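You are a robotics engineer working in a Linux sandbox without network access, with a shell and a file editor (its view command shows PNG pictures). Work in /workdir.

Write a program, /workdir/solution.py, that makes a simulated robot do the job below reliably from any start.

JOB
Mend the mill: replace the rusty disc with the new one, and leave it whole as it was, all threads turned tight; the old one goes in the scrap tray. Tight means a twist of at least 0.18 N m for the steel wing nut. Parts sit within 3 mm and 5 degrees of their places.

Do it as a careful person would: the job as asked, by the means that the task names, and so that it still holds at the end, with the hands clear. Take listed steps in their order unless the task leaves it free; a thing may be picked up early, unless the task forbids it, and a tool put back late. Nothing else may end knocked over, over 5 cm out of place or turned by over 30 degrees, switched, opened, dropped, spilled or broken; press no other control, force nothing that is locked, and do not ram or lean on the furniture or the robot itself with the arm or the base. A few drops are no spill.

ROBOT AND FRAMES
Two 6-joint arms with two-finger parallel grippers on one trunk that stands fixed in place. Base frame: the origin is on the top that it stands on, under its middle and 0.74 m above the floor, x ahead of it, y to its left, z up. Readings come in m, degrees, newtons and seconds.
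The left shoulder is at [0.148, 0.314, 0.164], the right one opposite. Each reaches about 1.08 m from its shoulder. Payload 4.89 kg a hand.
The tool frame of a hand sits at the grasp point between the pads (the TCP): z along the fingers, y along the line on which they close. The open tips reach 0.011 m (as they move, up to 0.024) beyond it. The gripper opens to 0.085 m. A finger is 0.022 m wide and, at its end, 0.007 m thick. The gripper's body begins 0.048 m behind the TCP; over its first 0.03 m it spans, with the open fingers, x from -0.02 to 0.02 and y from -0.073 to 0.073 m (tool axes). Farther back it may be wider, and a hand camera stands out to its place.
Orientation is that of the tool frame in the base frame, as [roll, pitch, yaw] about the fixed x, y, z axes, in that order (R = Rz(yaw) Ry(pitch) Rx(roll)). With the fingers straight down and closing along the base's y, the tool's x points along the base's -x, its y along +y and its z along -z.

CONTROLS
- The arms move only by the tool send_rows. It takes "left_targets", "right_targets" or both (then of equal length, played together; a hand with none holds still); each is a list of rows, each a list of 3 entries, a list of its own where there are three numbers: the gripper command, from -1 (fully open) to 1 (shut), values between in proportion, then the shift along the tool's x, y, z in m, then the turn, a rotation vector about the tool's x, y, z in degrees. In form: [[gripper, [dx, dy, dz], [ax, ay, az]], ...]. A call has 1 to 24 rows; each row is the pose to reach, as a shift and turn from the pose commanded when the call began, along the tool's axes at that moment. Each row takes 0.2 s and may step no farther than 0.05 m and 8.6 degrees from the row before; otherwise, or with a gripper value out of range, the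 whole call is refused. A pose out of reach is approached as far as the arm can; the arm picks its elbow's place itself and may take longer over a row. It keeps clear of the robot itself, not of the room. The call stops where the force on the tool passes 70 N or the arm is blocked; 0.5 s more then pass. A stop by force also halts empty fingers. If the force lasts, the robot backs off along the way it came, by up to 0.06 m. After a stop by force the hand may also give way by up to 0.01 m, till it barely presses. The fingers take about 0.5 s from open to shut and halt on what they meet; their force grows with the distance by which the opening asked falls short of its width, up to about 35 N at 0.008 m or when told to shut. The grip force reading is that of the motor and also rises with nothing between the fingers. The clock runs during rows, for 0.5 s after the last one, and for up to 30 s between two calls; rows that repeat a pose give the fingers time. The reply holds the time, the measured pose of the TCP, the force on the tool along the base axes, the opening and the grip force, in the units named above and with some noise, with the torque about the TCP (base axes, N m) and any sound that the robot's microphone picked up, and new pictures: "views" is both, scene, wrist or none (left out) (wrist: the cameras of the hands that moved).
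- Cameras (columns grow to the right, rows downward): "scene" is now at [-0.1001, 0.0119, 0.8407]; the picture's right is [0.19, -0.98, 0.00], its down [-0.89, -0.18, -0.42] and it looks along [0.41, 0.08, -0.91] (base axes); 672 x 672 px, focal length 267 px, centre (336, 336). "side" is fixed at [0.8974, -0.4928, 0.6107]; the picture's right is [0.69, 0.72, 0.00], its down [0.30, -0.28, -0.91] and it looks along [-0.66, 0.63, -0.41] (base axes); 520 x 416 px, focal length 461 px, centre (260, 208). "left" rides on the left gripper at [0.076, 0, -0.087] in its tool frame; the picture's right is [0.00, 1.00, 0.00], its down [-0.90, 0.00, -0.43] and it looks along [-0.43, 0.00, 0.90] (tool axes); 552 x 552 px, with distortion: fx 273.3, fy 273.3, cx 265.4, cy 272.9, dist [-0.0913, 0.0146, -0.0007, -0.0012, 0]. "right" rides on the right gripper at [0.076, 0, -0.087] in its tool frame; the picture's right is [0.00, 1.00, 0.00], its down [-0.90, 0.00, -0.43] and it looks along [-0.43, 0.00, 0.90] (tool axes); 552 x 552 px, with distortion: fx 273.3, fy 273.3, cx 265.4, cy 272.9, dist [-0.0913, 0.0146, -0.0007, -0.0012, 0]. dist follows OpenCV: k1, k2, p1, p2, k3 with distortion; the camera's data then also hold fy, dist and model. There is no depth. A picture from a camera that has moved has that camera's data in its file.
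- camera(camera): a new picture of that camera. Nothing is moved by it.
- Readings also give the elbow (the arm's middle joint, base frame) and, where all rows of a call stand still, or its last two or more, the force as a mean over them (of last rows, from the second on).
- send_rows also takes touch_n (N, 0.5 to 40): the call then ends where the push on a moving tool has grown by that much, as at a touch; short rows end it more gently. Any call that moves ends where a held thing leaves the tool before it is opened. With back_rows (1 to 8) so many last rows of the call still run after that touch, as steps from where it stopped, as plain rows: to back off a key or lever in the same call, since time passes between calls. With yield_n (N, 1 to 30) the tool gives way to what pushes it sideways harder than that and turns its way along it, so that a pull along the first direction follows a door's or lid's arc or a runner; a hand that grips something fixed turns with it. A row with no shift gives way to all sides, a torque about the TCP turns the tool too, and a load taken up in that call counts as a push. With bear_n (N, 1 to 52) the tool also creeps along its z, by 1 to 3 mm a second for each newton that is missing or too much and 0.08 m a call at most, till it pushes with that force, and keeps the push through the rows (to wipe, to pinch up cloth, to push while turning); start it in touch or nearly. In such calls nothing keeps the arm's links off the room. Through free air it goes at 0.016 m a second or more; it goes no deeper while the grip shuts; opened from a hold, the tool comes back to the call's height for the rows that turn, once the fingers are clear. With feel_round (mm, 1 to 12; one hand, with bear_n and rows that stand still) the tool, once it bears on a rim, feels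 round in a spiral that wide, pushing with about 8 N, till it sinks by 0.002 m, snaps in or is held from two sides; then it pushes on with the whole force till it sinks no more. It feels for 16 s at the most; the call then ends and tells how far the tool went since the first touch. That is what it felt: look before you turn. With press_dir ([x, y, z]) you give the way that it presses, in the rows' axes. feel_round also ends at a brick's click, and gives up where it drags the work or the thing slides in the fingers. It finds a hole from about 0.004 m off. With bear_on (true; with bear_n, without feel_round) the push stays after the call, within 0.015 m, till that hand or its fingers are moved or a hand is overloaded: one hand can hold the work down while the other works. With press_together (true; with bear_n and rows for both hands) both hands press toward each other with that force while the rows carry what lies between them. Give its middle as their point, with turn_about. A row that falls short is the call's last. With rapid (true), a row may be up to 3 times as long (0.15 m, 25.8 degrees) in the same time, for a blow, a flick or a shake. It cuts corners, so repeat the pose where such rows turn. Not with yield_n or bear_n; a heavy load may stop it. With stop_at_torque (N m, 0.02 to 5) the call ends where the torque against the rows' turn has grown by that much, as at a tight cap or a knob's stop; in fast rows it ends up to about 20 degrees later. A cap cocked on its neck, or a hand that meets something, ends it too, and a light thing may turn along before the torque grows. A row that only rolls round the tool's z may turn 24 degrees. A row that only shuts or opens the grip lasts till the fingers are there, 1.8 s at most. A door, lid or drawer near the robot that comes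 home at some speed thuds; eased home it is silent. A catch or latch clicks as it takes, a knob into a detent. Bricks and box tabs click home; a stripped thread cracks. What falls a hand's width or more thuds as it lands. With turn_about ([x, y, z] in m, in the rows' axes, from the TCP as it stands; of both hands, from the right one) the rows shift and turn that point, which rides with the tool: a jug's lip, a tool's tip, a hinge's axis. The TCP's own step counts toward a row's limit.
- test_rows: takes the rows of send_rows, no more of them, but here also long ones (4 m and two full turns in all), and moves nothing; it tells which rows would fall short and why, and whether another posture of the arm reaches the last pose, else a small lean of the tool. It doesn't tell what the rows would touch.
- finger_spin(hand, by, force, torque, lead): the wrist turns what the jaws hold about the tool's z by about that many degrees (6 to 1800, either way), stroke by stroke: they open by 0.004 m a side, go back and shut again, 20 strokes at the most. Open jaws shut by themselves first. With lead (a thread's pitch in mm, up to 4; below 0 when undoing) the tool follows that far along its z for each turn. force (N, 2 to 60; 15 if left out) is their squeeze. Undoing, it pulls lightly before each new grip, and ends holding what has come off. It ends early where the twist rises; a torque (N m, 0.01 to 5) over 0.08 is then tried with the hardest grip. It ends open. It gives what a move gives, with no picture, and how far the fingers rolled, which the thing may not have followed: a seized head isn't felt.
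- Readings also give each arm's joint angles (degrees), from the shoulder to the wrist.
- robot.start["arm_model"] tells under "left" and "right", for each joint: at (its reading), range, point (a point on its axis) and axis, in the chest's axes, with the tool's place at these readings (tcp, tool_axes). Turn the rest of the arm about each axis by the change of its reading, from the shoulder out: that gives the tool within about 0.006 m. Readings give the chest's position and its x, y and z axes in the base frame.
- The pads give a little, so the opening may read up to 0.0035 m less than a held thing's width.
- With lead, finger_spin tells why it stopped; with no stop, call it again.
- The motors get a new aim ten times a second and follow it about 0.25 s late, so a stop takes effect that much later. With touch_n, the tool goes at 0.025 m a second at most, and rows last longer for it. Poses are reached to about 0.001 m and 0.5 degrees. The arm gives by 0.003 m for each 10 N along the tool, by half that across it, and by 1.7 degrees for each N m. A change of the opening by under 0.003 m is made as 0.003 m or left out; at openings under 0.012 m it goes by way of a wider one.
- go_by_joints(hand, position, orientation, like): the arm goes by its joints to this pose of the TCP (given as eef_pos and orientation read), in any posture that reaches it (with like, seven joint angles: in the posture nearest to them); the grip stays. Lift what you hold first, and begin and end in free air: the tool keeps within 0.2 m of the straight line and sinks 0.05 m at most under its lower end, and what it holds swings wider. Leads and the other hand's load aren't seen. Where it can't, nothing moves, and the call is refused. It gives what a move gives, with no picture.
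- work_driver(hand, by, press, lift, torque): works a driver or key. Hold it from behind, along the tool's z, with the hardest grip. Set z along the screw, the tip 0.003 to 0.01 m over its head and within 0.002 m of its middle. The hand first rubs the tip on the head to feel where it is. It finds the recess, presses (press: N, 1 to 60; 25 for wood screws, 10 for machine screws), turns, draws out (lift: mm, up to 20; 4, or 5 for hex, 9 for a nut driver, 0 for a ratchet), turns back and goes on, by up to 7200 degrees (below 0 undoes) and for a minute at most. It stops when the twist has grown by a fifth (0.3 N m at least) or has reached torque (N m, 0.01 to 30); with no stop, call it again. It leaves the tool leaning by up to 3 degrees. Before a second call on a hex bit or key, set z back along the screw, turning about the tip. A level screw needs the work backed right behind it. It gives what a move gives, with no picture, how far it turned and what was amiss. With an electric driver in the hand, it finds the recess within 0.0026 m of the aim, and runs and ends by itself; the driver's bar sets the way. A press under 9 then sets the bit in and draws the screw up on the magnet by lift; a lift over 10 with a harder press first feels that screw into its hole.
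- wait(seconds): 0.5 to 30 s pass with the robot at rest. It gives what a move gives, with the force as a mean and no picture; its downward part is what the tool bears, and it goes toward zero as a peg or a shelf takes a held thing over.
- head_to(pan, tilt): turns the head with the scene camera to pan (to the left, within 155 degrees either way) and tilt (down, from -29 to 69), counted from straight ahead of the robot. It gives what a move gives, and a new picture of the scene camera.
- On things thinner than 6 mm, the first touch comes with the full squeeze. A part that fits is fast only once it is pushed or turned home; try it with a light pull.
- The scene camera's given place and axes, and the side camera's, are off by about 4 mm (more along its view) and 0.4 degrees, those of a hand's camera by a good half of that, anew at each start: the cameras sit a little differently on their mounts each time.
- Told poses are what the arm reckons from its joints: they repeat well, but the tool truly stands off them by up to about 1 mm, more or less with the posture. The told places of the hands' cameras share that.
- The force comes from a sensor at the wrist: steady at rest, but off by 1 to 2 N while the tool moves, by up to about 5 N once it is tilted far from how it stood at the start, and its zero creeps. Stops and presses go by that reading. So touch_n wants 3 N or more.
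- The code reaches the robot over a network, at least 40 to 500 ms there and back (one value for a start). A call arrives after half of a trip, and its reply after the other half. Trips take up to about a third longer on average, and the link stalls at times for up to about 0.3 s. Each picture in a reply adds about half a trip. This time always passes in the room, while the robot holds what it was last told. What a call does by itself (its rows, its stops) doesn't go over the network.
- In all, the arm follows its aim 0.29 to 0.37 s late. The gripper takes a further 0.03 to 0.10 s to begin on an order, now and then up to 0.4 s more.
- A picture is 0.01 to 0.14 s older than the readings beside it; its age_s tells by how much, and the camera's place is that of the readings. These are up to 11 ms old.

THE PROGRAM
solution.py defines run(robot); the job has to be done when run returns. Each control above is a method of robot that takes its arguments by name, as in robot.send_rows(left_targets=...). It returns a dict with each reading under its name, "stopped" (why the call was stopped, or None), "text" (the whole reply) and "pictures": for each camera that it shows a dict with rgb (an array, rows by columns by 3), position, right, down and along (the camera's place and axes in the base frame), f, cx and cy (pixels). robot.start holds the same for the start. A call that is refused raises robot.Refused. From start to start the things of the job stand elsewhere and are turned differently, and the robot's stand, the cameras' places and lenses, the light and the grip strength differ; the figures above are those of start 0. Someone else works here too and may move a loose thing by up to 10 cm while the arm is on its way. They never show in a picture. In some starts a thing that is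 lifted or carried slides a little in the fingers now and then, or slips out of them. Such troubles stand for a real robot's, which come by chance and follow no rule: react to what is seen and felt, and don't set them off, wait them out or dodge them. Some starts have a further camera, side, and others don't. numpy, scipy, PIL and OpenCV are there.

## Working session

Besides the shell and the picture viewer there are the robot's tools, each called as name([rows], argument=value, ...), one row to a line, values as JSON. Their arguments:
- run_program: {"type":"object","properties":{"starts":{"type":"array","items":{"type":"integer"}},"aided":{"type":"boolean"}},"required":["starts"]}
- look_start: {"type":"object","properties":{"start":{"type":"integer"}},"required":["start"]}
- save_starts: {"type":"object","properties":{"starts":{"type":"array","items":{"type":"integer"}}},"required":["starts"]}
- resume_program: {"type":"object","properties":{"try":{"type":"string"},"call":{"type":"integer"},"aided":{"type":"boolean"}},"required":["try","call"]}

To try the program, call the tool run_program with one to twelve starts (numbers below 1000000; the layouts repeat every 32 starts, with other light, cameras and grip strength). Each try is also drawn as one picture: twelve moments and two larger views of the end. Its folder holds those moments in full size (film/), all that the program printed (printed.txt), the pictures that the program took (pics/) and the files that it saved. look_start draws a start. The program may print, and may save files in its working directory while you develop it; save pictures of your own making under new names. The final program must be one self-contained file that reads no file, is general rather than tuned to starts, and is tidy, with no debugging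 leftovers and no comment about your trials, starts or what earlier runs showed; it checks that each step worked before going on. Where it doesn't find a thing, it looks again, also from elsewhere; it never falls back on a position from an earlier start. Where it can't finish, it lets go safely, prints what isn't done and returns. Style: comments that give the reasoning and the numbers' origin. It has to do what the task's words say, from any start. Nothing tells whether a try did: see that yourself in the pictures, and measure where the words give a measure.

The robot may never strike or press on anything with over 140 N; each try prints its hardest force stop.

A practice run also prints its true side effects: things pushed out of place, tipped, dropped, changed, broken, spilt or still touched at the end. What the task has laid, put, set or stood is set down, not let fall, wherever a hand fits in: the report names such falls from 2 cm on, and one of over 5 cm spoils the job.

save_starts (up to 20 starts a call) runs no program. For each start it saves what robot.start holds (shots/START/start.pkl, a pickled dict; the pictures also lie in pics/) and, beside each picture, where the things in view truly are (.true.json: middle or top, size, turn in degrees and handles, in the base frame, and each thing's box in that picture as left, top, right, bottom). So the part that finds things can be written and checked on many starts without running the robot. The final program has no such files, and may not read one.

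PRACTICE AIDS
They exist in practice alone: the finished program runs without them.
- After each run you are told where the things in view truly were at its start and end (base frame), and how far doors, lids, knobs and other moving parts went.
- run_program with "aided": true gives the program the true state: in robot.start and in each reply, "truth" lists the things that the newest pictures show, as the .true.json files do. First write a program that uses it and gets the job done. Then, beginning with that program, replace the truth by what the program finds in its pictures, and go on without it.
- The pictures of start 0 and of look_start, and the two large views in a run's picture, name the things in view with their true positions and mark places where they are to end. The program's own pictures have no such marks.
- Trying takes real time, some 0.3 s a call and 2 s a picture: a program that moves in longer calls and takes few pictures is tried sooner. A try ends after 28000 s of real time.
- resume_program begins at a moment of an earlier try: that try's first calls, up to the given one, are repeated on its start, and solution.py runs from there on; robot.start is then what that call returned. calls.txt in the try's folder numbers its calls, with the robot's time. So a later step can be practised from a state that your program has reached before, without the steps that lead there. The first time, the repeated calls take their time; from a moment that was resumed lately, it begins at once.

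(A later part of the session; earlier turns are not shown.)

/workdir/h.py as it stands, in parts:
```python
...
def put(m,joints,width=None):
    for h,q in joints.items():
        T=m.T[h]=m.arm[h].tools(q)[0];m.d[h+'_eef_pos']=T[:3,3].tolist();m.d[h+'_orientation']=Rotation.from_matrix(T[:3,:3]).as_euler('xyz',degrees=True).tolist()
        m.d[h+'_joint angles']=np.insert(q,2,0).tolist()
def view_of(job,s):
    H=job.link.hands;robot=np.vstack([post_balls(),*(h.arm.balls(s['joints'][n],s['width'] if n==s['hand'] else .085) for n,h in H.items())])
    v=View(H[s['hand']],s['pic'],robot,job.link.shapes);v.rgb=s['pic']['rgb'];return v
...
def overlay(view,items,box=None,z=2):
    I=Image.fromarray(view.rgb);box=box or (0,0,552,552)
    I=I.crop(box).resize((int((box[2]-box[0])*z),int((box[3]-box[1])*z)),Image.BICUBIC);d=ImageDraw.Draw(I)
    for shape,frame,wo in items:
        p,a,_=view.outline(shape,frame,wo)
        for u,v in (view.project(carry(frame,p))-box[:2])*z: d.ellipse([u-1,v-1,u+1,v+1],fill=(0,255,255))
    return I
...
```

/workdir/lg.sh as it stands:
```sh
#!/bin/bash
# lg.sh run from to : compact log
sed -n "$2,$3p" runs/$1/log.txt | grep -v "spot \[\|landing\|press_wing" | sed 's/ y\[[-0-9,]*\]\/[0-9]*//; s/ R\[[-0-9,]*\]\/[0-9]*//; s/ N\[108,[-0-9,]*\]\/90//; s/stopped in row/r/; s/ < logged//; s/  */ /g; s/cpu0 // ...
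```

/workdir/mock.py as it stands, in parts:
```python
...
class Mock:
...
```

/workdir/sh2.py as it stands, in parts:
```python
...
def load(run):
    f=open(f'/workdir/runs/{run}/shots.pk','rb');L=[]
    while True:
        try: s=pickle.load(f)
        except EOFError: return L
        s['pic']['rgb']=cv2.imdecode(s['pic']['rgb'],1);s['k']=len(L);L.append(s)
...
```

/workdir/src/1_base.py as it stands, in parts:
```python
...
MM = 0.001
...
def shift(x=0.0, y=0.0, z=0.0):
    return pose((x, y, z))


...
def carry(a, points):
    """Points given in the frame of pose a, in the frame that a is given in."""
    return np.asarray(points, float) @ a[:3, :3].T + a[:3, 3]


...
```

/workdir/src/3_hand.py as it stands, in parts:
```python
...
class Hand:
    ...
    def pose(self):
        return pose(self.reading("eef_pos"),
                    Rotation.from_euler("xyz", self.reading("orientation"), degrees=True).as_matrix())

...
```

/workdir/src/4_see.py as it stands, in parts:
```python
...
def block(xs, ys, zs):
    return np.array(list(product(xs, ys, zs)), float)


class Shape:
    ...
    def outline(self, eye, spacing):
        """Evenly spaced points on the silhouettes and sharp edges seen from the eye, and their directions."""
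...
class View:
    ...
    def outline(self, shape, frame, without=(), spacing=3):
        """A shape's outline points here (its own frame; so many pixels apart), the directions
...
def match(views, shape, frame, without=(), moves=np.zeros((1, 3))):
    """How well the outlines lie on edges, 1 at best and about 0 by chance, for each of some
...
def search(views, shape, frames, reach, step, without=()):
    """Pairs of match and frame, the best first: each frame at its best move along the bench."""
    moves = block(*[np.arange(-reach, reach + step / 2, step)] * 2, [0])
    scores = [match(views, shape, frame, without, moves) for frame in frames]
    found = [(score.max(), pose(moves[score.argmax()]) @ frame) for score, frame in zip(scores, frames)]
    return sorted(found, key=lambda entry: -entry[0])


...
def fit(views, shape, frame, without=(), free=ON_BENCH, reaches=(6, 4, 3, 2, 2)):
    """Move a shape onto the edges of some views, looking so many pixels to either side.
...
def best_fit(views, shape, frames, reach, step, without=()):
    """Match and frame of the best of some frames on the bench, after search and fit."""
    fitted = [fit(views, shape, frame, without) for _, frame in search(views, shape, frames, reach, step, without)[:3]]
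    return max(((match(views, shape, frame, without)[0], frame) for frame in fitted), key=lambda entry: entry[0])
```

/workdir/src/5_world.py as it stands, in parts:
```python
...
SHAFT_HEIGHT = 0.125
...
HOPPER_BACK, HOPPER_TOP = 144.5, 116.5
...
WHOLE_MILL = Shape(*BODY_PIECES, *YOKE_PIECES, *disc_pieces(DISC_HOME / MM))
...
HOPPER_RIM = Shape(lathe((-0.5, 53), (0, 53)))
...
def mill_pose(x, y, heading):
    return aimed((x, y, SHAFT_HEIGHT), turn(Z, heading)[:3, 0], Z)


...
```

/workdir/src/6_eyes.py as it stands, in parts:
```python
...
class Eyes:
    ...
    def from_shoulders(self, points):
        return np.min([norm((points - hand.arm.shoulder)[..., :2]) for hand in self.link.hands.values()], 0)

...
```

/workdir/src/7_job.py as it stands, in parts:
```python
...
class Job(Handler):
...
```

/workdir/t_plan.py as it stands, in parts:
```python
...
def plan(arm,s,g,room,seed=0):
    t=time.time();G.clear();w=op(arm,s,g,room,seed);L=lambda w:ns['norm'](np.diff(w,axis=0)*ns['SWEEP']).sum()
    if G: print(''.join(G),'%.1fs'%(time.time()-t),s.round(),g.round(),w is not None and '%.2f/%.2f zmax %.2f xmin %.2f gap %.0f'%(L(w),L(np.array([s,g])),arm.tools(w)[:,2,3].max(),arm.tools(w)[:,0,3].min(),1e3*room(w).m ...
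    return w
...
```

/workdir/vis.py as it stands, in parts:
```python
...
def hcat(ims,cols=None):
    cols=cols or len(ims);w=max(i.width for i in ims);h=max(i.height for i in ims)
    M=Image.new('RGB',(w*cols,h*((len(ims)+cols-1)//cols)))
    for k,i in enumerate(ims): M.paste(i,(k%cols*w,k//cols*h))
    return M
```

run_program(starts=[272,257,192,193,194,195,200,208,209,211,212,221], aided=true)

```text
start 272: the program ran to its end; ended at 2389 s after 1315 calls; force stops 0; side effects: none; picture: runs/052_start272/film.png
truly, at the start (base frame, m): new disc middle [0.109, -0.128, 0.021], turned 142.0 degrees; mill yoke middle [0.092, 0.1, 0.124], turned 180.0 degrees; steel wing nut middle [0.066, 0.04, 0.125], turned 177.0 degrees; steel wing nut middle [0.066, 0.16, 0.125], turned 177.0 degrees; rusty disc middle [0.108, 0.1, 0.124], turned 0.0 degrees; nix scrap top [0.086, 0.211, 0.004], turned -114.0 degrees; leaflet middle [0.354, 0.406, 0.133], turned -82.0 degrees
truly, at the end (base frame, m): new disc middle [0.108, 0.1, 0.124], turned 89.0 degrees; mill yoke middle [0.093, 0.1, 0.124], turned -89.0 degrees; steel wing nut middle [0.066, 0.04, 0.125], turned 90.0 degrees; steel wing nut middle [0.066, 0.16, 0.125], turned 90.0 degrees; rusty disc middle [0.093, 0.208, 0.025], turned 140.0 degrees; nix scrap top [0.086, 0.211, 0.004], turned -114.0 degrees; hand mill crank middle [0.315, 0.099, 0.053], turned to 0.0 degrees (shut 0.0, open 360.0); scrap tray middle [0.086, 0.211, 0.015], turned -114.0 degrees
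truly, parts that move: hand mill crank turns from 0 (shut) to 360 (open) degrees: 0 at the start, 0 to 0 on the way, 0 at the end
Trouble: a part slipped out of the fingers.
Trouble: the new disc met something on its way in.
Trouble: a part slipped out of the fingers.
Trouble: the second nut can't be stood ready.
Trouble: the second nut can't be stood ready.
Trouble: the second nut can't be stood ready.
Trouble: the second nut can't be stood ready.
Trouble: the second nut can't be stood ready.
The mill is mended.

start 257: the program ran to its end; ended at 877 s after 460 calls; force stops 0; side effects: none; picture: runs/052_start257/film.png
truly, at the start (base frame, m): new disc middle [0.109, -0.244, 0.021], turned -148.0 degrees; mill yoke middle [0.092, 0.0, 0.124], turned 180.0 degrees; steel wing nut middle [0.066, -0.06, 0.125], turned 177.0 degrees; steel wing nut middle [0.066, 0.06, 0.125], turned 177.0 degrees; rusty disc middle [0.108, 0.0, 0.124], turned 0.0 degrees; nix scrap top [0.093, 0.232, 0.004], turned -56.0 degrees; leaflet middle [0.38, 0.278, 0.133], turned -73.0 degrees; hand mill crank middle [0.315, -0.001, 0.053], turned to 0.0 degrees (shut 0.0, open 360.0)
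truly, at the end (base frame, m): new disc middle [0.108, 0.0, 0.124], turned 90.0 degrees; mill yoke middle [0.093, 0.0, 0.124], turned -111.0 degrees; steel wing nut middle [0.066, -0.06, 0.125], turned 90.0 degrees; steel wing nut middle [0.066, 0.06, 0.125], turned 90.0 degrees; rusty disc middle [0.098, 0.232, 0.025], turned -168.0 degrees; nix scrap top [0.093, 0.232, 0.004], turned -56.0 degrees; hand mill crank middle [0.315, -0.001, 0.053], turned to 0.0 degrees (shut 0.0, open 360.0); scrap tray middle [0.093, 0.232, 0.015], turned -56.0 degrees
truly, parts that move: hand mill crank turns from 0 (shut) to 360 (open) degrees: 0 at the start, 0 to 0 on the way, 0 at the end
The mill is mended.

start 192: the program ran to its end; ended at 1024 s after 638 calls; force stops 0; side effects: none; picture: runs/052_start192/film.png
truly, at the start (base frame, m): new disc middle [0.135, 0.173, 0.021], turned -25.0 degrees; mill yoke middle [0.108, 0.1, 0.124], turned 0.0 degrees; steel wing nut middle [0.134, 0.16, 0.125], turned -3.0 degrees; steel wing nut middle [0.134, 0.04, 0.125], turned -3.0 degrees; rusty disc middle [0.092, 0.1, 0.124], turned -180.0 degrees; nix scrap top [0.145, -0.12, 0.004], turned 87.0 degrees
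truly, at the end (base frame, m): new disc middle [0.207, -0.29, 0.021], turned -22.0 degrees; mill yoke middle [0.107, 0.1, 0.124], turned 0.0 degrees; steel wing nut middle [0.134, 0.16, 0.125], turned -2.0 degrees; steel wing nut middle [-0.008, 0.286, 0.007], turned 54.0 degrees; rusty disc middle [0.092, 0.1, 0.124], turned -180.0 degrees; nix scrap top [0.145, -0.12, 0.004], turned 87.0 degrees; hand mill crank middle [-0.115, 0.101, 0.053], turned to 0.0 degrees (shut 0.0, open 360.0)
truly, parts that move: hand mill crank turns from 0 (shut) to 360 (open) degrees: 0 at the start, 0 to 0 on the way, 0 at the end
['T', 'T', 'T', 'T']

start 193: the program ran to its end; ended at 1297 s after 594 calls; force stops 0; side effects: none; picture: runs/052_start193/film.png
truly, at the start (base frame, m): new disc middle [0.109, -0.244, 0.021], turned -148.0 degrees; mill yoke middle [0.092, 0.0, 0.124], turned 180.0 degrees; steel wing nut middle [0.066, -0.06, 0.125], turned 177.0 degrees; steel wing nut middle [0.066, 0.06, 0.125], turned 177.0 degrees; rusty disc middle [0.108, 0.0, 0.124], turned 0.0 degrees; nix scrap top [0.093, 0.232, 0.004], turned -56.0 degrees; leaflet middle [0.376, 0.277, 0.133], turned -73.0 degrees; hand mill crank middle [0.315, -0.001, 0.053], turned to 0.0 degrees (shut 0.0, open 360.0)
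truly, at the end (base frame, m): new disc middle [0.108, 0.0, 0.124], turned 90.0 degrees; mill yoke middle [0.093, 0.0, 0.124], turned -77.0 degrees; steel wing nut middle [0.066, -0.06, 0.125], turned 90.0 degrees; steel wing nut middle [0.066, 0.06, 0.125], turned -90.0 degrees; rusty disc middle [0.099, 0.232, 0.025], turned -168.0 degrees; nix scrap top [0.093, 0.232, 0.004], turned -56.0 degrees; hand mill crank middle [0.315, -0.001, 0.053], turned to 0.0 degrees (shut 0.0, open 360.0)
truly, parts that move: hand mill crank turns from 0 (shut) to 360 (open) degrees: 0 at the start, 0 to 0 on the way, 0 at the end
Trouble: a part slipped out of the fingers.
Trouble: a part slipped out of the fingers.
Trouble: a part slipped out of the fingers.
The mill is mended.

start 194: the program ran to its end; ended at 1258 s after 630 calls; force stops 0; side effects: none; picture: runs/052_start194/film.png
truly, at the start (base frame, m): new disc middle [0.057, -0.188, 0.021], turned 73.0 degrees; mill yoke middle [0.092, -0.1, 0.124], turned 180.0 degrees; steel wing nut middle [0.066, -0.16, 0.125], turned 177.0 degrees; steel wing nut middle [0.066, -0.04, 0.125], turned 177.0 degrees; rusty disc middle [0.108, -0.1, 0.124], turned 0.0 degrees; nix scrap top [0.168, 0.08, 0.004], turned -84.0 degrees; leaflet middle [0.373, 0.174, 0.133], turned -91.0 degrees; hand mill crank middle [0.315, -0.101, 0.053], turned to 0.0 degrees (shut 0.0, open 360.0)
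truly, at the end (base frame, m): new disc middle [-0.004, -0.292, 0.021], turned 10.0 degrees; mill yoke middle [0.093, -0.1, 0.124], turned -180.0 degrees; steel wing nut middle [0.066, -0.16, 0.125], turned -176.0 degrees; steel wing nut middle [0.244, -0.282, 0.01], turned -134.0 degrees; rusty disc middle [0.108, -0.1, 0.124], turned 0.0 degrees; nix scrap top [0.168, 0.08, 0.004], turned -84.0 degrees; hand mill crank middle [0.315, -0.101, 0.053], turned to 0.0 degrees (shut 0.0, open 360.0); scrap tray middle [0.168, 0.08, 0.015], turned -84.0 degrees
truly, parts that move: hand mill crank turns from 0 (shut) to 360 (open) degrees: 0 at the start, 0 to 0 on the way, 0 at the end
['ok']

start 195: the program ran to its end; ended at 1269 s after 786 calls; force stops 0; side effects: none; picture: runs/052_start195/film.png
truly, at the start (base frame, m): new disc middle [0.325, 0.02, 0.021], turned 133.0 degrees; mill yoke middle [0.092, 0.1, 0.124], turned 180.0 degrees; steel wing nut middle [0.066, 0.04, 0.125], turned 177.0 degrees; steel wing nut middle [0.066, 0.16, 0.125], turned 177.0 degrees; rusty disc middle [0.108, 0.1, 0.124], turned 0.0 degrees; nix scrap top [0.038, 0.191, 0.004], turned -73.0 degrees; hand mill crank middle [0.315, 0.099, 0.053], turned to 0.0 degrees (shut 0.0, open 360.0); leaflet middle [0.426, 0.418, 0.133], turned -90.0 degrees
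truly, at the end (base frame, m): new disc middle [-0.002, -0.292, 0.021], turned -52.0 degrees; mill yoke middle [0.093, 0.1, 0.124], turned -180.0 degrees; steel wing nut middle [0.066, 0.04, 0.125], turned -177.0 degrees; steel wing nut middle [0.26, -0.13, 0.01], turned -177.0 degrees; rusty disc middle [0.108, 0.1, 0.124], turned 0.0 degrees; nix scrap top [0.038, 0.191, 0.004], turned -73.0 degrees; hand mill crank middle [0.315, 0.099, 0.053], turned to 0.0 degrees (shut 0.0, open 360.0); scrap tray middle [0.038, 0.191, 0.015], turned -73.0 degrees
truly, parts that move: hand mill crank turns from 0 (shut) to 360 (open) degrees: 0 at the start, 0 to 0 on the way, 0 at the end
['ok']

start 200: the program ran to its end; ended at 908 s after 421 calls; force stops 0; side effects: none; picture: runs/052_start200/film.png
truly, at the start (base frame, m): new disc middle [0.265, -0.275, 0.021], turned -40.0 degrees; mill yoke middle [0.093, -0.1, 0.124], turned -180.0 degrees; steel wing nut middle [0.066, -0.16, 0.125], turned 177.0 degrees; steel wing nut middle [0.066, -0.04, 0.125], turned 177.0 degrees; rusty disc middle [0.108, -0.1, 0.124], turned 0.0 degrees; nix scrap top [0.069, 0.159, 0.004], turned -130.0 degrees; leaflet middle [0.414, 0.13, 0.133], turned -103.0 degrees; hand mill crank middle [0.315, -0.101, 0.053], turned to 0.0 degrees (shut 0.0, open 360.0)
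truly, at the end (base frame, m): new disc middle [0.108, -0.1, 0.124], turned -90.0 degrees; mill yoke middle [0.093, -0.1, 0.124], turned -104.0 degrees; steel wing nut middle [0.066, -0.16, 0.125], turned 90.0 degrees; steel wing nut middle [0.066, -0.04, 0.125], turned -90.0 degrees; rusty disc middle [0.072, 0.159, 0.025], turned 155.0 degrees; nix scrap top [0.069, 0.159, 0.004], turned -130.0 degrees; hand mill crank middle [0.315, -0.101, 0.053], turned to 0.0 degrees (shut 0.0, open 360.0)
truly, parts that move: hand mill crank turns from 0 (shut) to 360 (open) degrees: 0 at the start, 0 to 0 on the way, 0 at the end
The mill is mended.

start 208: the program ran to its end; ended at 1261 s after 849 calls; force stops 0; side effects: none; picture: runs/052_start208/film.png
truly, at the start (base frame, m): new disc middle [0.109, -0.128, 0.021], turned 142.0 degrees; mill yoke middle [0.092, 0.1, 0.124], turned 180.0 degrees; steel wing nut middle [0.066, 0.04, 0.125], turned 177.0 degrees; steel wing nut middle [0.066, 0.16, 0.125], turned 177.0 degrees; rusty disc middle [0.108, 0.1, 0.124], turned 0.0 degrees; nix scrap top [0.086, 0.211, 0.004], turned -114.0 degrees; leaflet middle [0.354, 0.406, 0.133], turned -82.0 degrees
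truly, at the end (base frame, m): new disc middle [0.014, -0.23, 0.021], turned -62.0 degrees; mill yoke middle [0.093, 0.1, 0.124], turned -180.0 degrees; steel wing nut middle [0.066, 0.04, 0.125], turned -179.0 degrees; steel wing nut middle [0.284, -0.19, 0.007], turned 108.0 degrees; rusty disc middle [0.108, 0.1, 0.124], turned 0.0 degrees; nix scrap top [0.086, 0.211, 0.004], turned -114.0 degrees; hand mill crank middle [0.315, 0.099, 0.053], turned to 0.0 degrees (shut 0.0, open 360.0); scrap tray middle [0.086, 0.211, 0.015], turned -114.0 degrees
truly, parts that move: hand mill crank turns from 0 (shut) to 360 (open) degrees: 0 at the start, 0 to 0 on the way, 0 at the end
['f', 'ok', 'ok']

start 209: the program ran to its end; ended at 423 s after 31 calls; force stops 0; side effects: none; picture: runs/052_start209/film.png
truly, at the start (base frame, m): new disc middle [0.259, -0.176, 0.021], turned -42.0 degrees; mill yoke middle [0.093, -0.05, 0.124], turned -180.0 degrees; steel wing nut middle [0.066, -0.11, 0.125], turned 177.0 degrees; steel wing nut middle [0.066, 0.01, 0.125], turned 177.0 degrees; rusty disc middle [0.108, -0.05, 0.124], turned 0.0 degrees; nix scrap top [0.04, 0.149, 0.004], turned -95.0 degrees; hand mill crank middle [0.315, -0.051, 0.053], turned to 0.0 degrees (shut 0.0, open 360.0); leaflet middle [0.449, 0.222, 0.133], turned -96.0 degrees
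truly, at the end (base frame, m): new disc middle [0.259, -0.176, 0.021], turned -42.0 degrees; mill yoke middle [0.093, -0.05, 0.124], turned -180.0 degrees; steel wing nut middle [0.066, -0.11, 0.125], turned 177.0 degrees; steel wing nut middle [0.066, 0.01, 0.125], turned 177.0 degrees; rusty disc middle [0.108, -0.05, 0.124], turned 0.0 degrees; nix scrap top [0.04, 0.149, 0.004], turned -95.0 degrees; hand mill crank middle [0.315, -0.051, 0.053], turned to 0.0 degrees (shut 0.0, open 360.0)
truly, parts that move: hand mill crank turns from 0 (shut) to 360 (open) degrees: 0 at the start, 0 to 0 on the way, 0 at the end
Trouble: there is no room to park the right arm.
Trouble: no free way was found for the left arm.
Trouble: no free way was found for the left arm.
Trouble: no free way was found for the left arm.
Trouble: no free way was found for the left arm.
Trouble: no free way was found for the left arm.
Trouble: no free way was found for the left arm.
Trouble: no free way was found for the left arm.
Trouble: no free way was found for the left arm.

start 211: the program ran to its end; ended at 974 s after 506 calls; force stops 0; side effects: none; picture: runs/052_start211/film.png
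truly, at the start (base frame, m): new disc middle [0.024, -0.115, 0.021], turned 107.0 degrees; mill yoke middle [0.092, 0.05, 0.124], turned 180.0 degrees; steel wing nut middle [0.066, -0.01, 0.125], turned 177.0 degrees; steel wing nut middle [0.066, 0.11, 0.125], turned 177.0 degrees; rusty disc middle [0.108, 0.05, 0.124], turned 0.0 degrees; nix scrap top [0.066, 0.153, 0.004], turned -81.0 degrees; leaflet middle [0.372, 0.379, 0.133], turned -97.0 degrees
truly, at the end (base frame, m): new disc middle [0.108, 0.05, 0.124], turned 90.0 degrees; mill yoke middle [0.093, 0.05, 0.124], turned 54.0 degrees; steel wing nut middle [0.066, -0.01, 0.125], turned -90.0 degrees; steel wing nut middle [0.066, 0.11, 0.125], turned 90.0 degrees; rusty disc middle [0.071, 0.152, 0.025], turned 123.0 degrees; nix scrap top [0.066, 0.153, 0.004], turned -81.0 degrees; scrap tray middle [0.066, 0.153, 0.015], turned -81.0 degrees; hand mill crank middle [0.315, 0.049, 0.053], turned to 0.0 degrees (shut 0.0, open 360.0)
truly, parts that move: hand mill crank turns from 0 (shut) to 360 (open) degrees: 0 at the start, 0 to 0 on the way, 0 at the end
Trouble: the new disc met something on its way in.
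Trouble: the new disc wasn't felt to stand.
The mill is mended.

start 212: the program ran to its end; ended at 1139 s after 743 calls; force stops 0; side effects: none; picture: runs/052_start212/film.png
truly, at the start (base frame, m): new disc middle [0.25, -0.291, 0.021], turned -31.0 degrees; mill yoke middle [0.093, -0.05, 0.124], turned -180.0 degrees; steel wing nut middle [0.066, -0.11, 0.125], turned 177.0 degrees; steel wing nut middle [0.066, 0.01, 0.125], turned 177.0 degrees; rusty disc middle [0.108, -0.05, 0.124], turned 0.0 degrees; nix scrap top [0.133, 0.13, 0.004], turned -84.0 degrees; leaflet middle [0.448, 0.228, 0.133], turned -89.0 degrees; hand mill crank middle [0.315, -0.051, 0.053], turned to 0.0 degrees (shut 0.0, open 360.0)
truly, at the end (base frame, m): new disc middle [-0.003, -0.291, 0.021], turned 97.0 degrees; mill yoke middle [0.093, -0.05, 0.124], turned -180.0 degrees; steel wing nut middle [0.066, -0.11, 0.125], turned 179.0 degrees; steel wing nut middle [0.084, -0.273, 0.007], turned -78.0 degrees; rusty disc middle [0.108, -0.05, 0.124], turned 0.0 degrees; nix scrap top [0.133, 0.13, 0.004], turned -84.0 degrees; hand mill crank middle [0.315, -0.051, 0.053], turned to 0.0 degrees (shut 0.0, open 360.0); scrap tray middle [0.133, 0.13, 0.015], turned -84.0 degrees
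truly, parts that move: hand mill crank turns from 0 (shut) to 360 (open) degrees: 0 at the start, 0 to 0 on the way, 0 at the end
['ok', 'T', 'T']

start 221: the program ran to its end; ended at 1286 s after 674 calls; force stops 0; side effects: none; picture: runs/052_start221/film.png
truly, at the start (base frame, m): new disc middle [0.263, 0.0, 0.021], turned 139.0 degrees; mill yoke middle [0.092, 0.1, 0.124], turned 180.0 degrees; steel wing nut middle [0.066, 0.04, 0.125], turned 177.0 degrees; steel wing nut middle [0.066, 0.16, 0.125], turned 177.0 degrees; rusty disc middle [0.108, 0.1, 0.124], turned 0.0 degrees; leaflet middle [0.379, 0.365, 0.133], turned -80.0 degrees
truly, at the end (base frame, m): new disc middle [-0.006, -0.289, 0.021], turned 22.0 degrees; mill yoke middle [0.093, 0.1, 0.124], turned -180.0 degrees; steel wing nut middle [0.066, 0.04, 0.125], turned -177.0 degrees; steel wing nut middle [0.051, -0.328, 0.01], turned -85.0 degrees; rusty disc middle [0.108, 0.1, 0.124], turned 0.0 degrees; nix scrap top [0.103, 0.268, 0.004], turned -84.0 degrees
truly, parts that move: hand mill crank turns from 0 (shut) to 360 (open) degrees: 0 at the start, 0 to 0 on the way, 0 at the end
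['f', 'f', 'f', 'LOST']
```

```bash
cd /workdir; cp old/final_047.py solution.py; ./lg.sh 052_start209 1 40 260; cat sh2.py | head -40; grep -h PINCH runs/052_*/log.txt | cut -c1-90
```

```text
 spot_mill [] -> (0.462,<[-101.7 384.8 125. ] up0.00 y0>) #7 6.4 cpu4
FAIL NoRoom('there is no room to park the right arm') #7 6.4 best < best < park < survey N[259,-176,21]/0 n[66,-110,125]/90 n[66,10,125]/90
 spot_mill [] -> (0.472,<[-80.1 404. 125. ] up0.00 y0>) #9 6.4 cpu7
FAIL NoRoom('no free way was found for the left arm') #10 6.4 travel < park < survey N[259,-176,21]/0 n[66,-110,125]/90 n[66,10,125]/90
 spot_mill [] -> (0.475,<[-81.6 402.6 125. ] up0.00 y0>) #12 6.4 cpu10
FAIL NoRoom('no free way was found for the left arm') #13 6.4 travel < park < survey N[259,-176,21]/0 n[66,-110,125]/90 n[66,10,125]/90
 spot_mill [] -> (0.465,<[-87.2 398.4 125. ] up0.00 y0>) #15 6.4 cpu15
FAIL NoRoom('no free way was found for the left arm') #16 6.4 travel < park < survey N[259,-176,21]/0 n[66,-110,125]/90 n[66,10,125]/90
 spot_mill [] -> (0.48,<[-88.3 397.4 125. ] up0.00 y0>) #18 6.4 cpu19
FAIL NoRoom('no free way was found for the left arm') #19 6.4 travel < park < survey N[259,-176,21]/0 n[66,-110,125]/90 n[66,10,125]/90
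 spot_mill [] -> (0.483,<[-88.5 397.2 125. ] up0.00 y0>) #21 6.4 cpu24
FAIL NoRoom('no free way was found for the left arm') #22 6.4 travel < park < survey N[259,-176,21]/0 n[66,-110,125]/90 n[66,10,125]/90
 spot_mill [] -> (0.484,<[-88.7 397. 125. ] up0.00 y0>) #24 6.4 cpu29
FAIL NoRoom('no free way was found for the left arm') #25 6.4 travel < park < survey N[259,-176,21]/0 n[66,-110,125]/90 n[66,10,125]/90
 spot_mill [] -> (0.479,<[-88.9 396.9 125. ] up0.00 y0>) #27 6.4 cpu29
FAIL NoRoom('no free way was found for the left arm') #28 6.4 travel < park < survey N[259,-176,21]/0 n[66,-110,125]/90 n[66,10,125]/90
 spot_mill [] -> (0.479,<[-89.1 396.7 125. ] up0.00 y0>) #30 6.4 cpu31
FAIL NoRoom('no free way was found for the left arm') #31 6.4 travel < park < survey N[259,-176,21]/0 n[66,-110,125]/90 n[66,10,125]/90
GAVE UP survey #31 6.4 cpu 727 N[259,-176,21]/0 n[66,-110,125]/90 n[66,10,125]/90
import pickle,glob,sys,numpy as np,cv2,vis
from PIL import Image,ImageDraw
def load(run):
    f=open(f'/workdir/runs/{run}/shots.pk','rb');L=[]
    while True:
        try: s=pickle.load(f)
        except EOFError: return L
        s['pic']['rgb']=cv2.imdecode(s['pic']['rgb'],1);s['k']=len(L);L.append(s)
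if __name__=='__main__':
    L=load(sys.argv[1]);a,b=map(int,sys.argv[2].split(':'));w=int(sys.argv[4]) if len(sys.argv)>4 else 300;ims=[]
    for s in L[a:b]:
        I=Image.fromarray(s['pic']['rgb']).resize((w,w));ImageDraw.Draw(I).text((3,3),f"{s['k']} #{s['call']} {s['tag']}",fill=(0,255,255));ims.append(I)
    print(len(L));vis.hcat(ims,int(sys.argv[3]) if len(sys.argv)>3 else 5).save('/tmp/s.png')
PINCH ok plain tilt 28 axis 65 F [ 0.9 -0.4  0.3] n[134,160,125]/90 n[203,291,8]/90
PINCH ok plain tilt 46 axis 45 F [ 1.3 -0.7 -0.1] n[134,160,125]/90 n[201,288,8]/90
PINCH miss plain tilt 28 axis 65 F [-0.2 -0.2 -0.7] n[134,160,125]/90 n[202,284,6]/117
PINCH ok plain tilt 46 axis 45 F [ 1.3 -1.5  0.5] n[134,160,125]/90 n[196,279,8]/90
PINCH ok plain tilt 32 axis 60 F [ 0.4 -1.   1.1] n[134,160,125]/90 n[193,278,8]/91
PINCH miss plain tilt 37 axis 55 F [ 0.9 -1.4  0.3] n[134,160,125]/90 n[199,299,6]/117
PINCH ok plain tilt 56 axis 35 F [ 0.5 -1.1  0.6] n[134,160,125]/90 n[198,303,8]/91
PINCH ok plain tilt 28 axis 65 F [-0.2 -0.8  1.8] n[134,160,125]/90 n[-24,320,8]/90
PINCH ok plain tilt 32 axis 60 F [-0.4 -1.1  2.2] n[134,160,125]/90 n[-22,319,8]/90
PINCH ok plain tilt 46 axis 45 F [-0.6 -0.8  3.5] n[134,160,125]/90 n[-20,316,8]/90
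PINCH ok plain tilt 28 axis 65 F [-0.3 -0.8  2.1] n[134,160,125]/90 n[-18,313,8]/91
PINCH ok plain tilt 46 axis 135 F [-0.8  1.   2.5] n[66,-110,125]/90 n[171,-324,8]/90
PINCH ok plain tilt 46 axis 135 F [-2.3  1.   6. ] n[66,-110,125]/90 n[170,-323,8]/89
PINCH ok plain tilt 46 axis 135 F [-2.5  0.4  7.4] n[66,-110,125]/90 n[169,-320,8]/89
PINCH ok plain tilt 32 axis 120 F [-1.5 -0.7  0.8] n[66,-110,125]/90 n[232,-237,8]/90
PINCH ok plain tilt 32 axis 120 F [-1.3 -0.8  1.7] n[66,-110,125]/90 n[233,-237,8]/90
PINCH ok plain tilt 32 axis 120 F [-1.8 -0.7  1.1] n[66,-110,125]/90 n[235,-236,8]/90
PINCH ok plain tilt 32 axis 120 F [-1.  -0.5  1.4] n[66,-110,125]/90 n[236,-235,8]/90
PINCH ok plain tilt 46 axis 135 F [-0.8  1.6  2.8] n[66,-110,125]/90 n[86,-280,8]/89
PINCH ok plain tilt 32 axis 120 F [-0.3  1.4  2.6] n[66,-110,125]/90 n[86,-278,8]/90
PINCH ok plain tilt 46 axis 135 F [-1.3  0.9  2.5] n[66,-110,125]/90 n[85,-276,8]/90
PINCH ok plain tilt 32 axis 120 F [-1.1  1.   2.1] n[66,-110,125]/90 n[85,-274,8]/90
```

```bash
cd /workdir && python3 sh2.py 052_start209 0:4 2 552; grep -n "SURE" src/*.py; grep -h spot_mill runs/0[45]*/log.txt | awk '{print $4}' | cut -d, -f1 | tr -d '(' | sort | tr '\n' ' '
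```

```text
18
src/4_see.py:5:SURE = 0.3                    # a value of match (see there) that chance doesn't give
src/6_eyes.py:88:            if quality > SURE:
src/6_eyes.py:293:            if count > 1 and scores.max() > SURE:
0.38 0.382 0.393 0.394 0.396 0.396 0.398 0.402 0.403 0.405 0.418 0.426 0.432 0.435 0.44 0.446 0.447 0.448 0.45 0.455 0.455 0.456 0.459 0.461 0.462 0.464 0.464 0.465 0.469 0.469 0.47 0.471 0.472 0.472 0.475 0.479 0.479 0.479 0.48 0.48 0.481 0.482 0.483 0.483 0.483 0.484 0.484 0.484 0.486 0.49 0.494 0.495 0.498 0.5 0.505 0.505 0.508 0.509 0.51 0.52 0.522 0.524 0.524 0.525 0.527 0.527 0.529 0.53 0.532 0.534 0.536 0.539 0.545 0.55 0.55 0.557 0.561 0.567 0.581 0.589 
```

View /tmp/s.png

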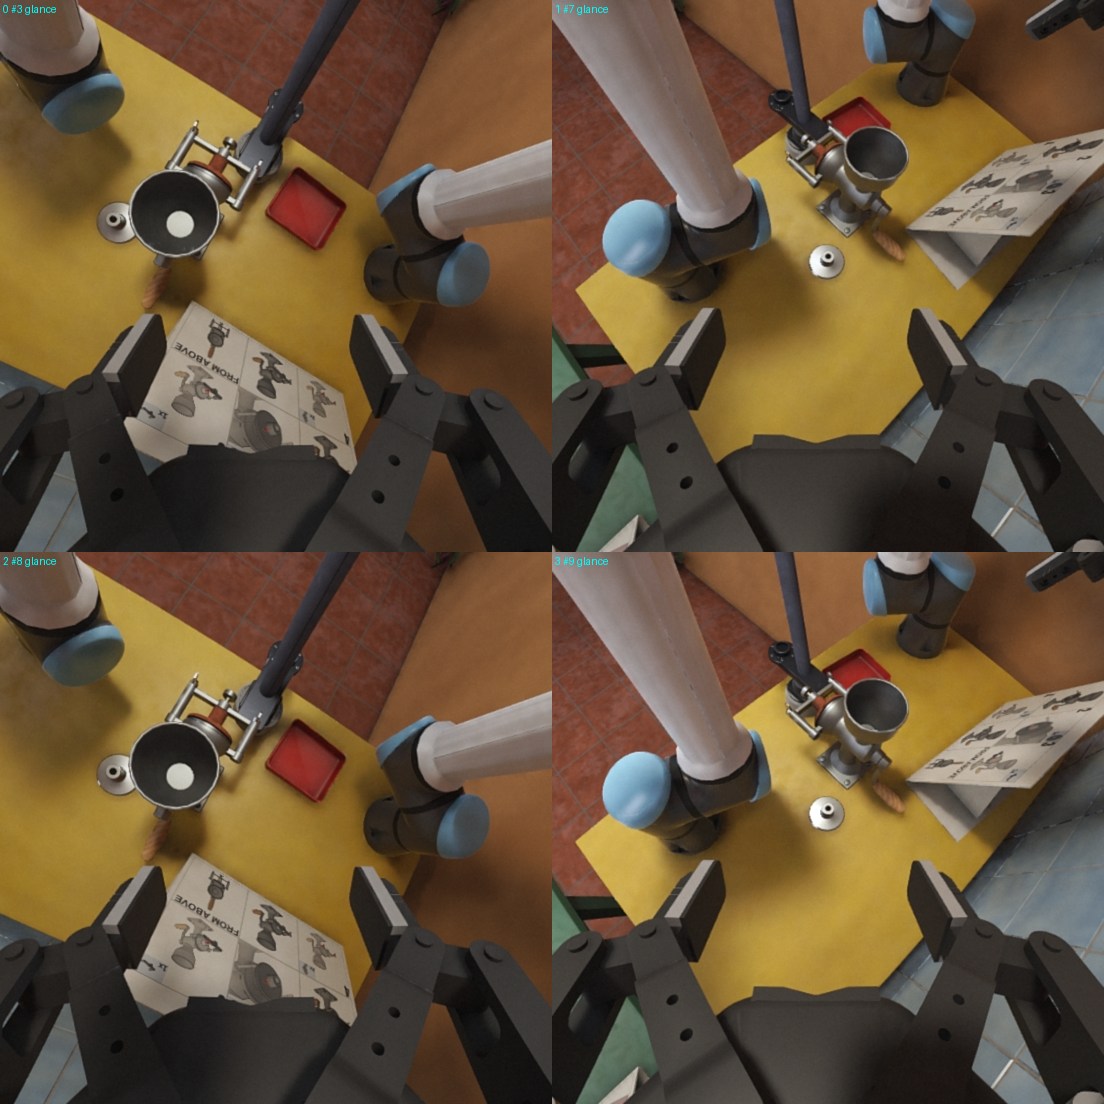

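```bash
cd /workdir && cat src/4_see.py
```

```text
# ---------------------------------------------------------------- fitting shapes to pictures
# Steel mirrors the bench and the light varies, so things are known by their edges: a shape is a
# set of convex pieces, and its outlines are moved until they lie on edges in the pictures.

SURE = 0.3                    # a value of match (see there) that chance doesn't give


def lathe(*profile, at=np.eye(4)):
    """Corners (mm) of a turned piece, from pairs of place along z and radius."""
    angles = np.arange(28) * 2 * np.pi / 28
    return carry(at, [(r * np.cos(a), r * np.sin(a), z) for z, r in profile for a in angles])


def block(xs, ys, zs):
    return np.array(list(product(xs, ys, zs)), float)


class Shape:
    def __init__(self, *pieces):
        self.planes, ends, normals = [], [], []
        for corners in pieces:
            hull = ConvexHull(np.asarray(corners) * MM)
            self.planes.append(np.unique(hull.equations.round(7), axis=0))
            for face, neighbours in enumerate(hull.neighbors):
                for corner, other in enumerate(neighbours):
                    pair = hull.equations[[face, other], :3]
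                    if other > face and pair[0] @ pair[1] < 0.99999:
                        ends.append(hull.points[np.delete(hull.simplices[face], corner)])
                        normals.append(pair)
        self.ends, self.normals = np.array(ends), np.array(normals)
        self.sharp = (self.normals[:, 0] * self.normals[:, 1]).sum(1) < 0.5
        corners = self.ends.reshape(-1, 3)
        self.middle = (corners.min(0) + corners.max(0)) / 2
        self.size = norm(corners - self.middle).max()

    def hides(self, points, eye, margin=-0.2 * MM):
        """Whether the shape, grown by the margin, lies between the eye and each of the points."""
        hidden = np.zeros(len(points), bool)
        near = np.flatnonzero(sight_gaps(points, eye, self.middle[None])[:, 0] < self.size + margin)
        for planes in self.planes:
            here, there = (p @ planes[:, :3].T + planes[:, 3] - margin for p in (points[near], eye))
            with np.errstate(divide="ignore", invalid="ignore"):
                cut = here / (here - there)
            enter = np.where(here > 0, np.where(there > 0, 2, cut), 0).max(1)
            hidden[near] |= enter < np.where((here <= 0) & (there > 0), cut, 1).min(1)
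        return hidden

    def outline(self, eye, spacing):
        """Evenly spaced points on the silhouettes and sharp edges seen from the eye, and their directions."""
        facing = np.einsum("ek,efk->ef", eye - self.ends[:, 0], self.normals) > 0
        ends = self.ends[(facing[:, 0] != facing[:, 1]) | (self.sharp & facing.any(1))]
        ways = ends[:, 1] - ends[:, 0]
        reach = np.cumsum(norm(ways))
        marks = np.arange(spacing / 2, reach[-1], spacing)
        edge = np.searchsorted(reach, marks)
        points = ends[edge, 1] - unit(ways[edge]) * (reach[edge] - marks)[:, None]
        shown = ~self.hides(points, eye)
        return points[shown], unit(ways[edge])[shown]


def sight_gaps(points, eye, places):
    """How near the lines of sight from the eye to the points come to each of some places."""
    length, ways = norm(points - eye)[:, None], unit(points - eye)
    along = ways @ (places - eye).T
    nearest = np.clip(along, 0, length)
    return np.sqrt(np.maximum(norm(places - eye) ** 2 - 2 * nearest * along + nearest ** 2, 0))


def sample(image, pixels):
    """The image between its pixels, for any array of (column, row)."""
    flat = np.asarray(pixels, np.float32).reshape(-1, 2) - 0.5
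    padded = np.resize(flat, (len(flat) // 1024 + 1, 1024, 2))
    values = cv2.remap(image, padded, None, cv2.INTER_LINEAR, borderMode=cv2.BORDER_REPLICATE)
    return values.reshape(-1, *image.shape[2:])[:len(flat)].reshape(np.shape(pixels)[:-1] + image.shape[2:])


class View:
    """A picture of a hand's camera, and what stood in the way when it was taken."""

    FAINT = 0.035                                      # a slope of log colour per pixel that is barely an edge

    def __init__(self, hand, picture, robot, shapes):
        self.hand, self.robot, self.shapes = hand, robot, shapes
        self.told = pose(picture["position"], np.column_stack([picture[k] for k in ("right", "down", "along")]))
        self.focal = np.array([picture["f"], picture.get("fy", picture["f"])])
        self.centre, self.lens = np.array([picture["cx"], picture["cy"]]), picture.get("dist", np.zeros(5))
        self.size = np.array(picture["rgb"].shape[1::-1])
        # In logarithms a shadow only adds a constant, and halving the grey part favours changes of colour.
        self.logs = np.log(cv2.GaussianBlur(picture["rgb"].astype(np.float32), (0, 0), 0.9) + 15)
        down, right = np.gradient(self.logs - self.logs.mean(2, keepdims=True) / 2, axis=(0, 1))
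        xx, yy, xy = ((a * b).sum(2) for a, b in ((right, right), (down, down), (right, down)))
        self.slopes = np.dstack([xx + yy, xx - yy, 2 * xy])
        # Edge directions with their angles doubled, so that dark on light counts like light on dark.
        self.grain = self.slopes / (self.slopes[..., :1] + self.FAINT ** 2)

    @property
    def camera(self):
        return self.told @ self.hand.mount_error

    def project(self, points, camera=None):
        local = carry(inverse(self.camera if camera is None else camera), points)
        x, y = np.moveaxis(np.clip(local[..., :2] / np.maximum(local[..., 2:], 1e-4), -1.6, 1.6), -1, 0)
        (k1, k2, p1, p2, k3), r = self.lens, x * x + y * y
        grow = 1 + r * (k1 + r * (k2 + r * k3))
        return self.centre + self.focal * np.stack([x * grow + 2 * p1 * x * y + p2 * (r + 2 * x * x),
                                                    y * grow + 2 * p2 * x * y + p1 * (r + 2 * y * y)], -1)

    def shows(self, points, without=(), margin=1.5 * MM):
        """Whether points are in the picture, and behind neither the robot nor a known thing."""
        eye, pixels = self.camera[:3, 3], self.project(points)
        shown = ((pixels > 5) & (pixels < self.size - 5)).all(1)
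        shown[shown] = (sight_gaps(points[shown], eye, self.robot[:, :3]) > self.robot[:, 3] + margin).all(1)
        for name, (shape, frame) in self.shapes.items():
            if name not in without:
                shown[shown] = ~shape.hides(carry(inverse(frame), points[shown]), carry(inverse(frame), eye), margin)
        return shown

    def outline(self, shape, frame, without=(), spacing=3):
        """A shape's outline points here (its own frame; so many pixels apart), the directions
        across them in the picture, and the share of the outline that these points are."""
        eye = carry(inverse(frame), self.camera[:3, 3])
        points, ways = shape.outline(eye, spacing * norm(eye - shape.middle) / self.focal[0])
        along = unit(self.project(carry(frame, points + MM * ways)) - self.project(carry(frame, points)))
        shown = self.shows(carry(frame, points), without)
        return points[shown], along[shown, ::-1] * (1, -1), shown.mean()


def doubled(across):
    return np.stack([across[..., 0] ** 2 - across[..., 1] ** 2, 2 * across[..., 0] * across[..., 1]], -1)


def match(views, shape, frame, without=(), moves=np.zeros((1, 3))):
    """How well the outlines lie on edges, 1 at best and about 0 by chance, for each of some
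    small moves of the shape. What is hidden counts a little against it."""
    total, weight = np.zeros(len(moves)), 1e-9
    for view in views:
        points, across, share = view.outline(shape, frame, without)
        if len(points):
            middle = carry(frame, points.mean(0))
            pixels = view.project(carry(frame, points)) + (view.project(middle + moves) - view.project(middle))[:, None]
            total += share * (sample(view.grain, pixels)[..., 1:] * doubled(across)).sum(2).mean(1)
        weight += share
    return total / max(weight, 0.6)


def proof(views, shape, frame, without=()):
    """Like match, but in each view the weakest side or direction of the outline counts.

    A small shape can lie along any long edge by chance, but not all round.
    """
    bins, worst = np.array([turn(Z, angle)[:2, 0] for angle in range(0, 360, 60)]).T, []
    for view in views:
        points, across, _ = view.outline(shape, frame, without)
        pixels = view.project(carry(frame, np.vstack([shape.middle, points])))
        agree = (sample(view.grain, pixels)[1:, 1:] * doubled(across)).sum(1)
        weights = np.hstack([np.maximum(unit(pixels[1:] - pixels[0]) @ bins, 0), (1 + doubled(across) @ bins) / 2]) ** 2
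        worst.append((agree @ weights / (weights.sum(0) + 1)).min())
    return np.mean(worst)


def setting(views, shape, frame, without=()):
    """How plain the ground round a shape is (0 to 1), and by how much the shape is greyer than it."""
    middle, grid = carry(frame, shape.middle), block(*[np.linspace(-1, 1, 25)] * 2, [0])
    ground = (*middle[:2], carry(frame, shape.ends)[..., 2].min()) + grid[norm(grid) < 1] * (shape.size + 0.013)
    plain, round_it, on_it = [], [], []
    for view in views:
        behind = shape.hides(carry(inverse(frame), ground), carry(inverse(frame), view.camera[:3, 3]), 4 * MM)
        pixels = view.project(ground[view.shows(ground, without, 0.012) & ~behind])     # clear of others' shadows
        inside = carry(frame, 0.8 * view.outline(shape, frame, without, 1.5)[0] + 0.2 * shape.middle)
        if len(pixels) and len(inside):
            plain += list(sample(view.grain, pixels)[:, 0] < 0.5)
            round_it += list(sample(view.logs, pixels) @ (1, 0, -1))
            on_it += list(sample(view.logs, view.project(inside)) @ (1, 0, -1))
    return (np.mean(plain), np.median(round_it) - np.percentile(on_it, 30)) if plain else (0, 0)


def search(views, shape, frames, reach, step, without=()):
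    """Pairs of match and frame, the best first: each frame at its best move along the bench."""
    moves = block(*[np.arange(-reach, reach + step / 2, step)] * 2, [0])
    scores = [match(views, shape, frame, without, moves) for frame in frames]
    found = [(score.max(), pose(moves[score.argmax()]) @ frame) for score, frame in zip(scores, frames)]
    return sorted(found, key=lambda entry: -entry[0])


def nudge(values):
    """A small change of pose: three shifts in mm and three turns in degrees."""
    return pose(np.multiply(values[:3], MM), Rotation.from_rotvec(np.radians(values[3:])).as_matrix())


def nudged(frame, values):
    """A frame shifted along the base's axes and turned about them where it is."""
    return pose(frame[:3, 3]) @ nudge(values) @ pose(axes=frame[:3, :3])


# Which values of a nudge a fit may change: 0 to 5 move the shape, 6 to 11 the camera on the hand.
ON_BENCH, LEANING = [0, 1, 5], [0, 1, 2, 3, 4, 5]
WITH_MOUNT = ON_BENCH + [6, 7, 8, 9, 10, 11]


def fit(views, shape, frame, without=(), free=ON_BENCH, reaches=(6, 4, 3, 2, 2)):
    """Move a shape onto the edges of some views, looking so many pixels to either side.

    The camera's seat is held near its told place, which the data sheet has within 3 mm and 0.25 degrees.
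    """
    hand, spread = views[0].hand, np.eye(12)[free]
    stiffness, moved = spread @ np.repeat([1e-3, 1e-3, 3.0 ** -2, 0.25 ** -2], 3), np.zeros(len(free))
    for reach in reaches:
        steps, slopes, misses, weights = np.arange(-reach - 0.5, reach + 0.6, 0.25), [], [], []
        for view in views:
            points, across, _ = view.outline(shape, frame, without)
            if not len(points):
                continue

            def place(values):
                return view.project(carry(nudged(frame, values[:6]), points), view.camera @ nudge(values[6:]))
            pixels = place(np.zeros(12))
            seen = sample(view.slopes, pixels[:, None] + steps[:, None] * across[:, None])
            square = np.maximum((seen[..., 1:] * doubled(across)[:, None]).sum(2), 0)
            peaks = (square[:, 1:-1] > square[:, :-2]) & (square[:, 1:-1] >= square[:, 2:])
            worth = peaks * (square / (square + (2 * View.FAINT) ** 2) * np.exp(-0.7 * (steps / reach) ** 2))[:, 1:-1]
            # The peak's middle is the mean of the pixel round it, weighted by the strength.
            near = square * (np.abs(steps - steps[1 + worth.argmax(1), None]) < 1.1) + 1e-12
            misses.append(near @ steps / near.sum(1))
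            weights.append(worth.max(1))
            slopes.append(np.column_stack([((place(0.1 * one) - pixels) * across).sum(1) / 0.1 for one in spread]))
        if not misses:
            break
        slopes, misses, weights, change = np.vstack(slopes), np.hstack(misses), np.hstack(weights), 0 * moved
        for _ in range(5):
            # Neighbouring points err together, by about a pixel: ten of them count as one.
            trust = 0.1 * weights / (1 + ((misses - slopes @ change) / (0.35 * reach)) ** 2)
            normal = slopes.T * trust @ slopes + np.diag(stiffness)
            change = np.linalg.solve(normal, slopes.T * trust @ misses - stiffness * moved)
        values, moved = change @ spread, moved + change
        frame, hand.mount_error = nudged(frame, values[:6]), hand.mount_error @ nudge(values[6:])
    return frame


def best_fit(views, shape, frames, reach, step, without=()):
    """Match and frame of the best of some frames on the bench, after search and fit."""
    fitted = [fit(views, shape, frame, without) for _, frame in search(views, shape, frames, reach, step, without)[:3]]
    return max(((match(views, shape, frame, without)[0], frame) for frame in fitted), key=lambda entry: entry[0])
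```

```bash
cd /workdir && cat > sv.py <<'EOF'
from h import *
def views_of(run,n=2):
    L=sh2.load(run);m=mock.Mock(3,globals());put(m,L[0]['joints']);m.start=m.d
    job=Job(m);job.eyes.views=[view_of(job,x) for x in L[:n]];return job,L
if __name__=='__main__':
    job,L=views_of(sys.argv[1]);e=job.eyes
    print([h.arm.shoulder for h in job.link.hands.values()],[ (s['hand'],s['tool'][:3,3]) for s in L[:2]])
    tiles = block(np.arange(-0.4, 0.7, 0.08), np.arange(-0.6, 0.61, 0.08), [SHAFT_HEIGHT + HOPPER_TOP * MM])
    tiles = [pose(tile) for tile in tiles if e.from_shoulders(tile) > 0.15]
    for q,rim in search(e.views, HOPPER_RIM, tiles, 0.04, 0.004)[:6]:
        s,f=best_fit(e.views, WHOLE_MILL, [mill_pose(*rim[:2, 3], heading) @ shift(z=HOPPER_BACK * MM) for heading in range(0, 360, 4)], 0.008, 0.002, [])
        print('%.2f'%q,rim[:2,3],'%.2f'%s,f[:2,3],f[:2,2],[('%.2f/%.2f'%(v.outline(WHOLE_MILL,f)[2],match([v],WHOLE_MILL,f)[0])) for v in e.views])
    f=mill_pose(.076,float(sys.argv[2]),180);f=fit(e.views,WHOLE_MILL,f);print('true',match(e.views,WHOLE_MILL,f),f[:3,3],[('%.2f/%.2f'%(v.outline(WHOLE_MILL,f)[2],match([v],WHOLE_MILL,f)[0])) for v in e.views])
    rim=pose(carry(f,(HOPPER_TOP*MM,0,-HOPPER_BACK*MM)));print('rim',[search([v],HOPPER_RIM,[rim],.012,.002)[0] [0] for v in e.views],search(e.views,HOPPER_RIM,[rim],.012,.002)[0][0])
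    vis.hcat([overlay(v,[(WHOLE_MILL,f,[]),(WHOLE_MILL,L[2]['mill'],[])],z=1) for v in e.views],2).save('/tmp/s.png')
EOF
python3 sv.py 052_start209 -0.05; python3 -c "
import sh2,numpy as np
L=sh2.load('052_start209');print(L[0]['joints'],L[1]['joints'])"
```

```text
[array([0.06, 0.42, 0.16]), array([ 0.06, -0.42,  0.16])] [('left', array([0.29, 0.04, 0.47])), ('right', array([ 0.36, -0.33,  0.49]))]
0.89 [0.   0.29] 0.46 [-0.1   0.38] [-0.74  0.67] ['0.35/0.29', '0.24/0.17']
0.79 [ 0.22 -0.05] 0.42 [ 0.08 -0.05] [-1.    0.01] ['1.00/0.61', '1.00/0.23']
0.40 [ 0.45 -0.48] 0.17 [ 0.43 -0.62] [-0.13 -0.99] ['0.00/0.00', '0.55/0.17']
0.37 [ 0.14 -0.64] 0.17 [ 0.04 -0.75] [-0.59 -0.81] ['0.00/0.00', '0.30/0.17']
0.36 [ 0.55 -0.14] 0.15 [ 0.65 -0.03] [0.66 0.75] ['0.06/0.00', '0.49/0.15']
0.33 [ 0.52 -0.4 ] 0.11 [ 0.67 -0.45] [ 0.94 -0.33] ['0.00/0.00', '0.33/0.11']
true [0.43] [ 0.08 -0.05  0.12] ['1.00/0.37', '1.00/0.48']
rim [np.float64(0.7930162094818415), np.float64(0.8828278160939635)] 0.8123347728755747
{'left': array([32.5,  4. , 65.1, 45.3, 75.2, 60.2]), 'right': array([-23.2,  -9.2,  89.6,  80.5,  90. , -23.4])} {'left': array([32.4,  4.1, 65. , 45.1, 75.2, 60.1]), 'right': array([-23.1,  -7.6,  74.8,  29.7,  75. ,  14.7])}
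```

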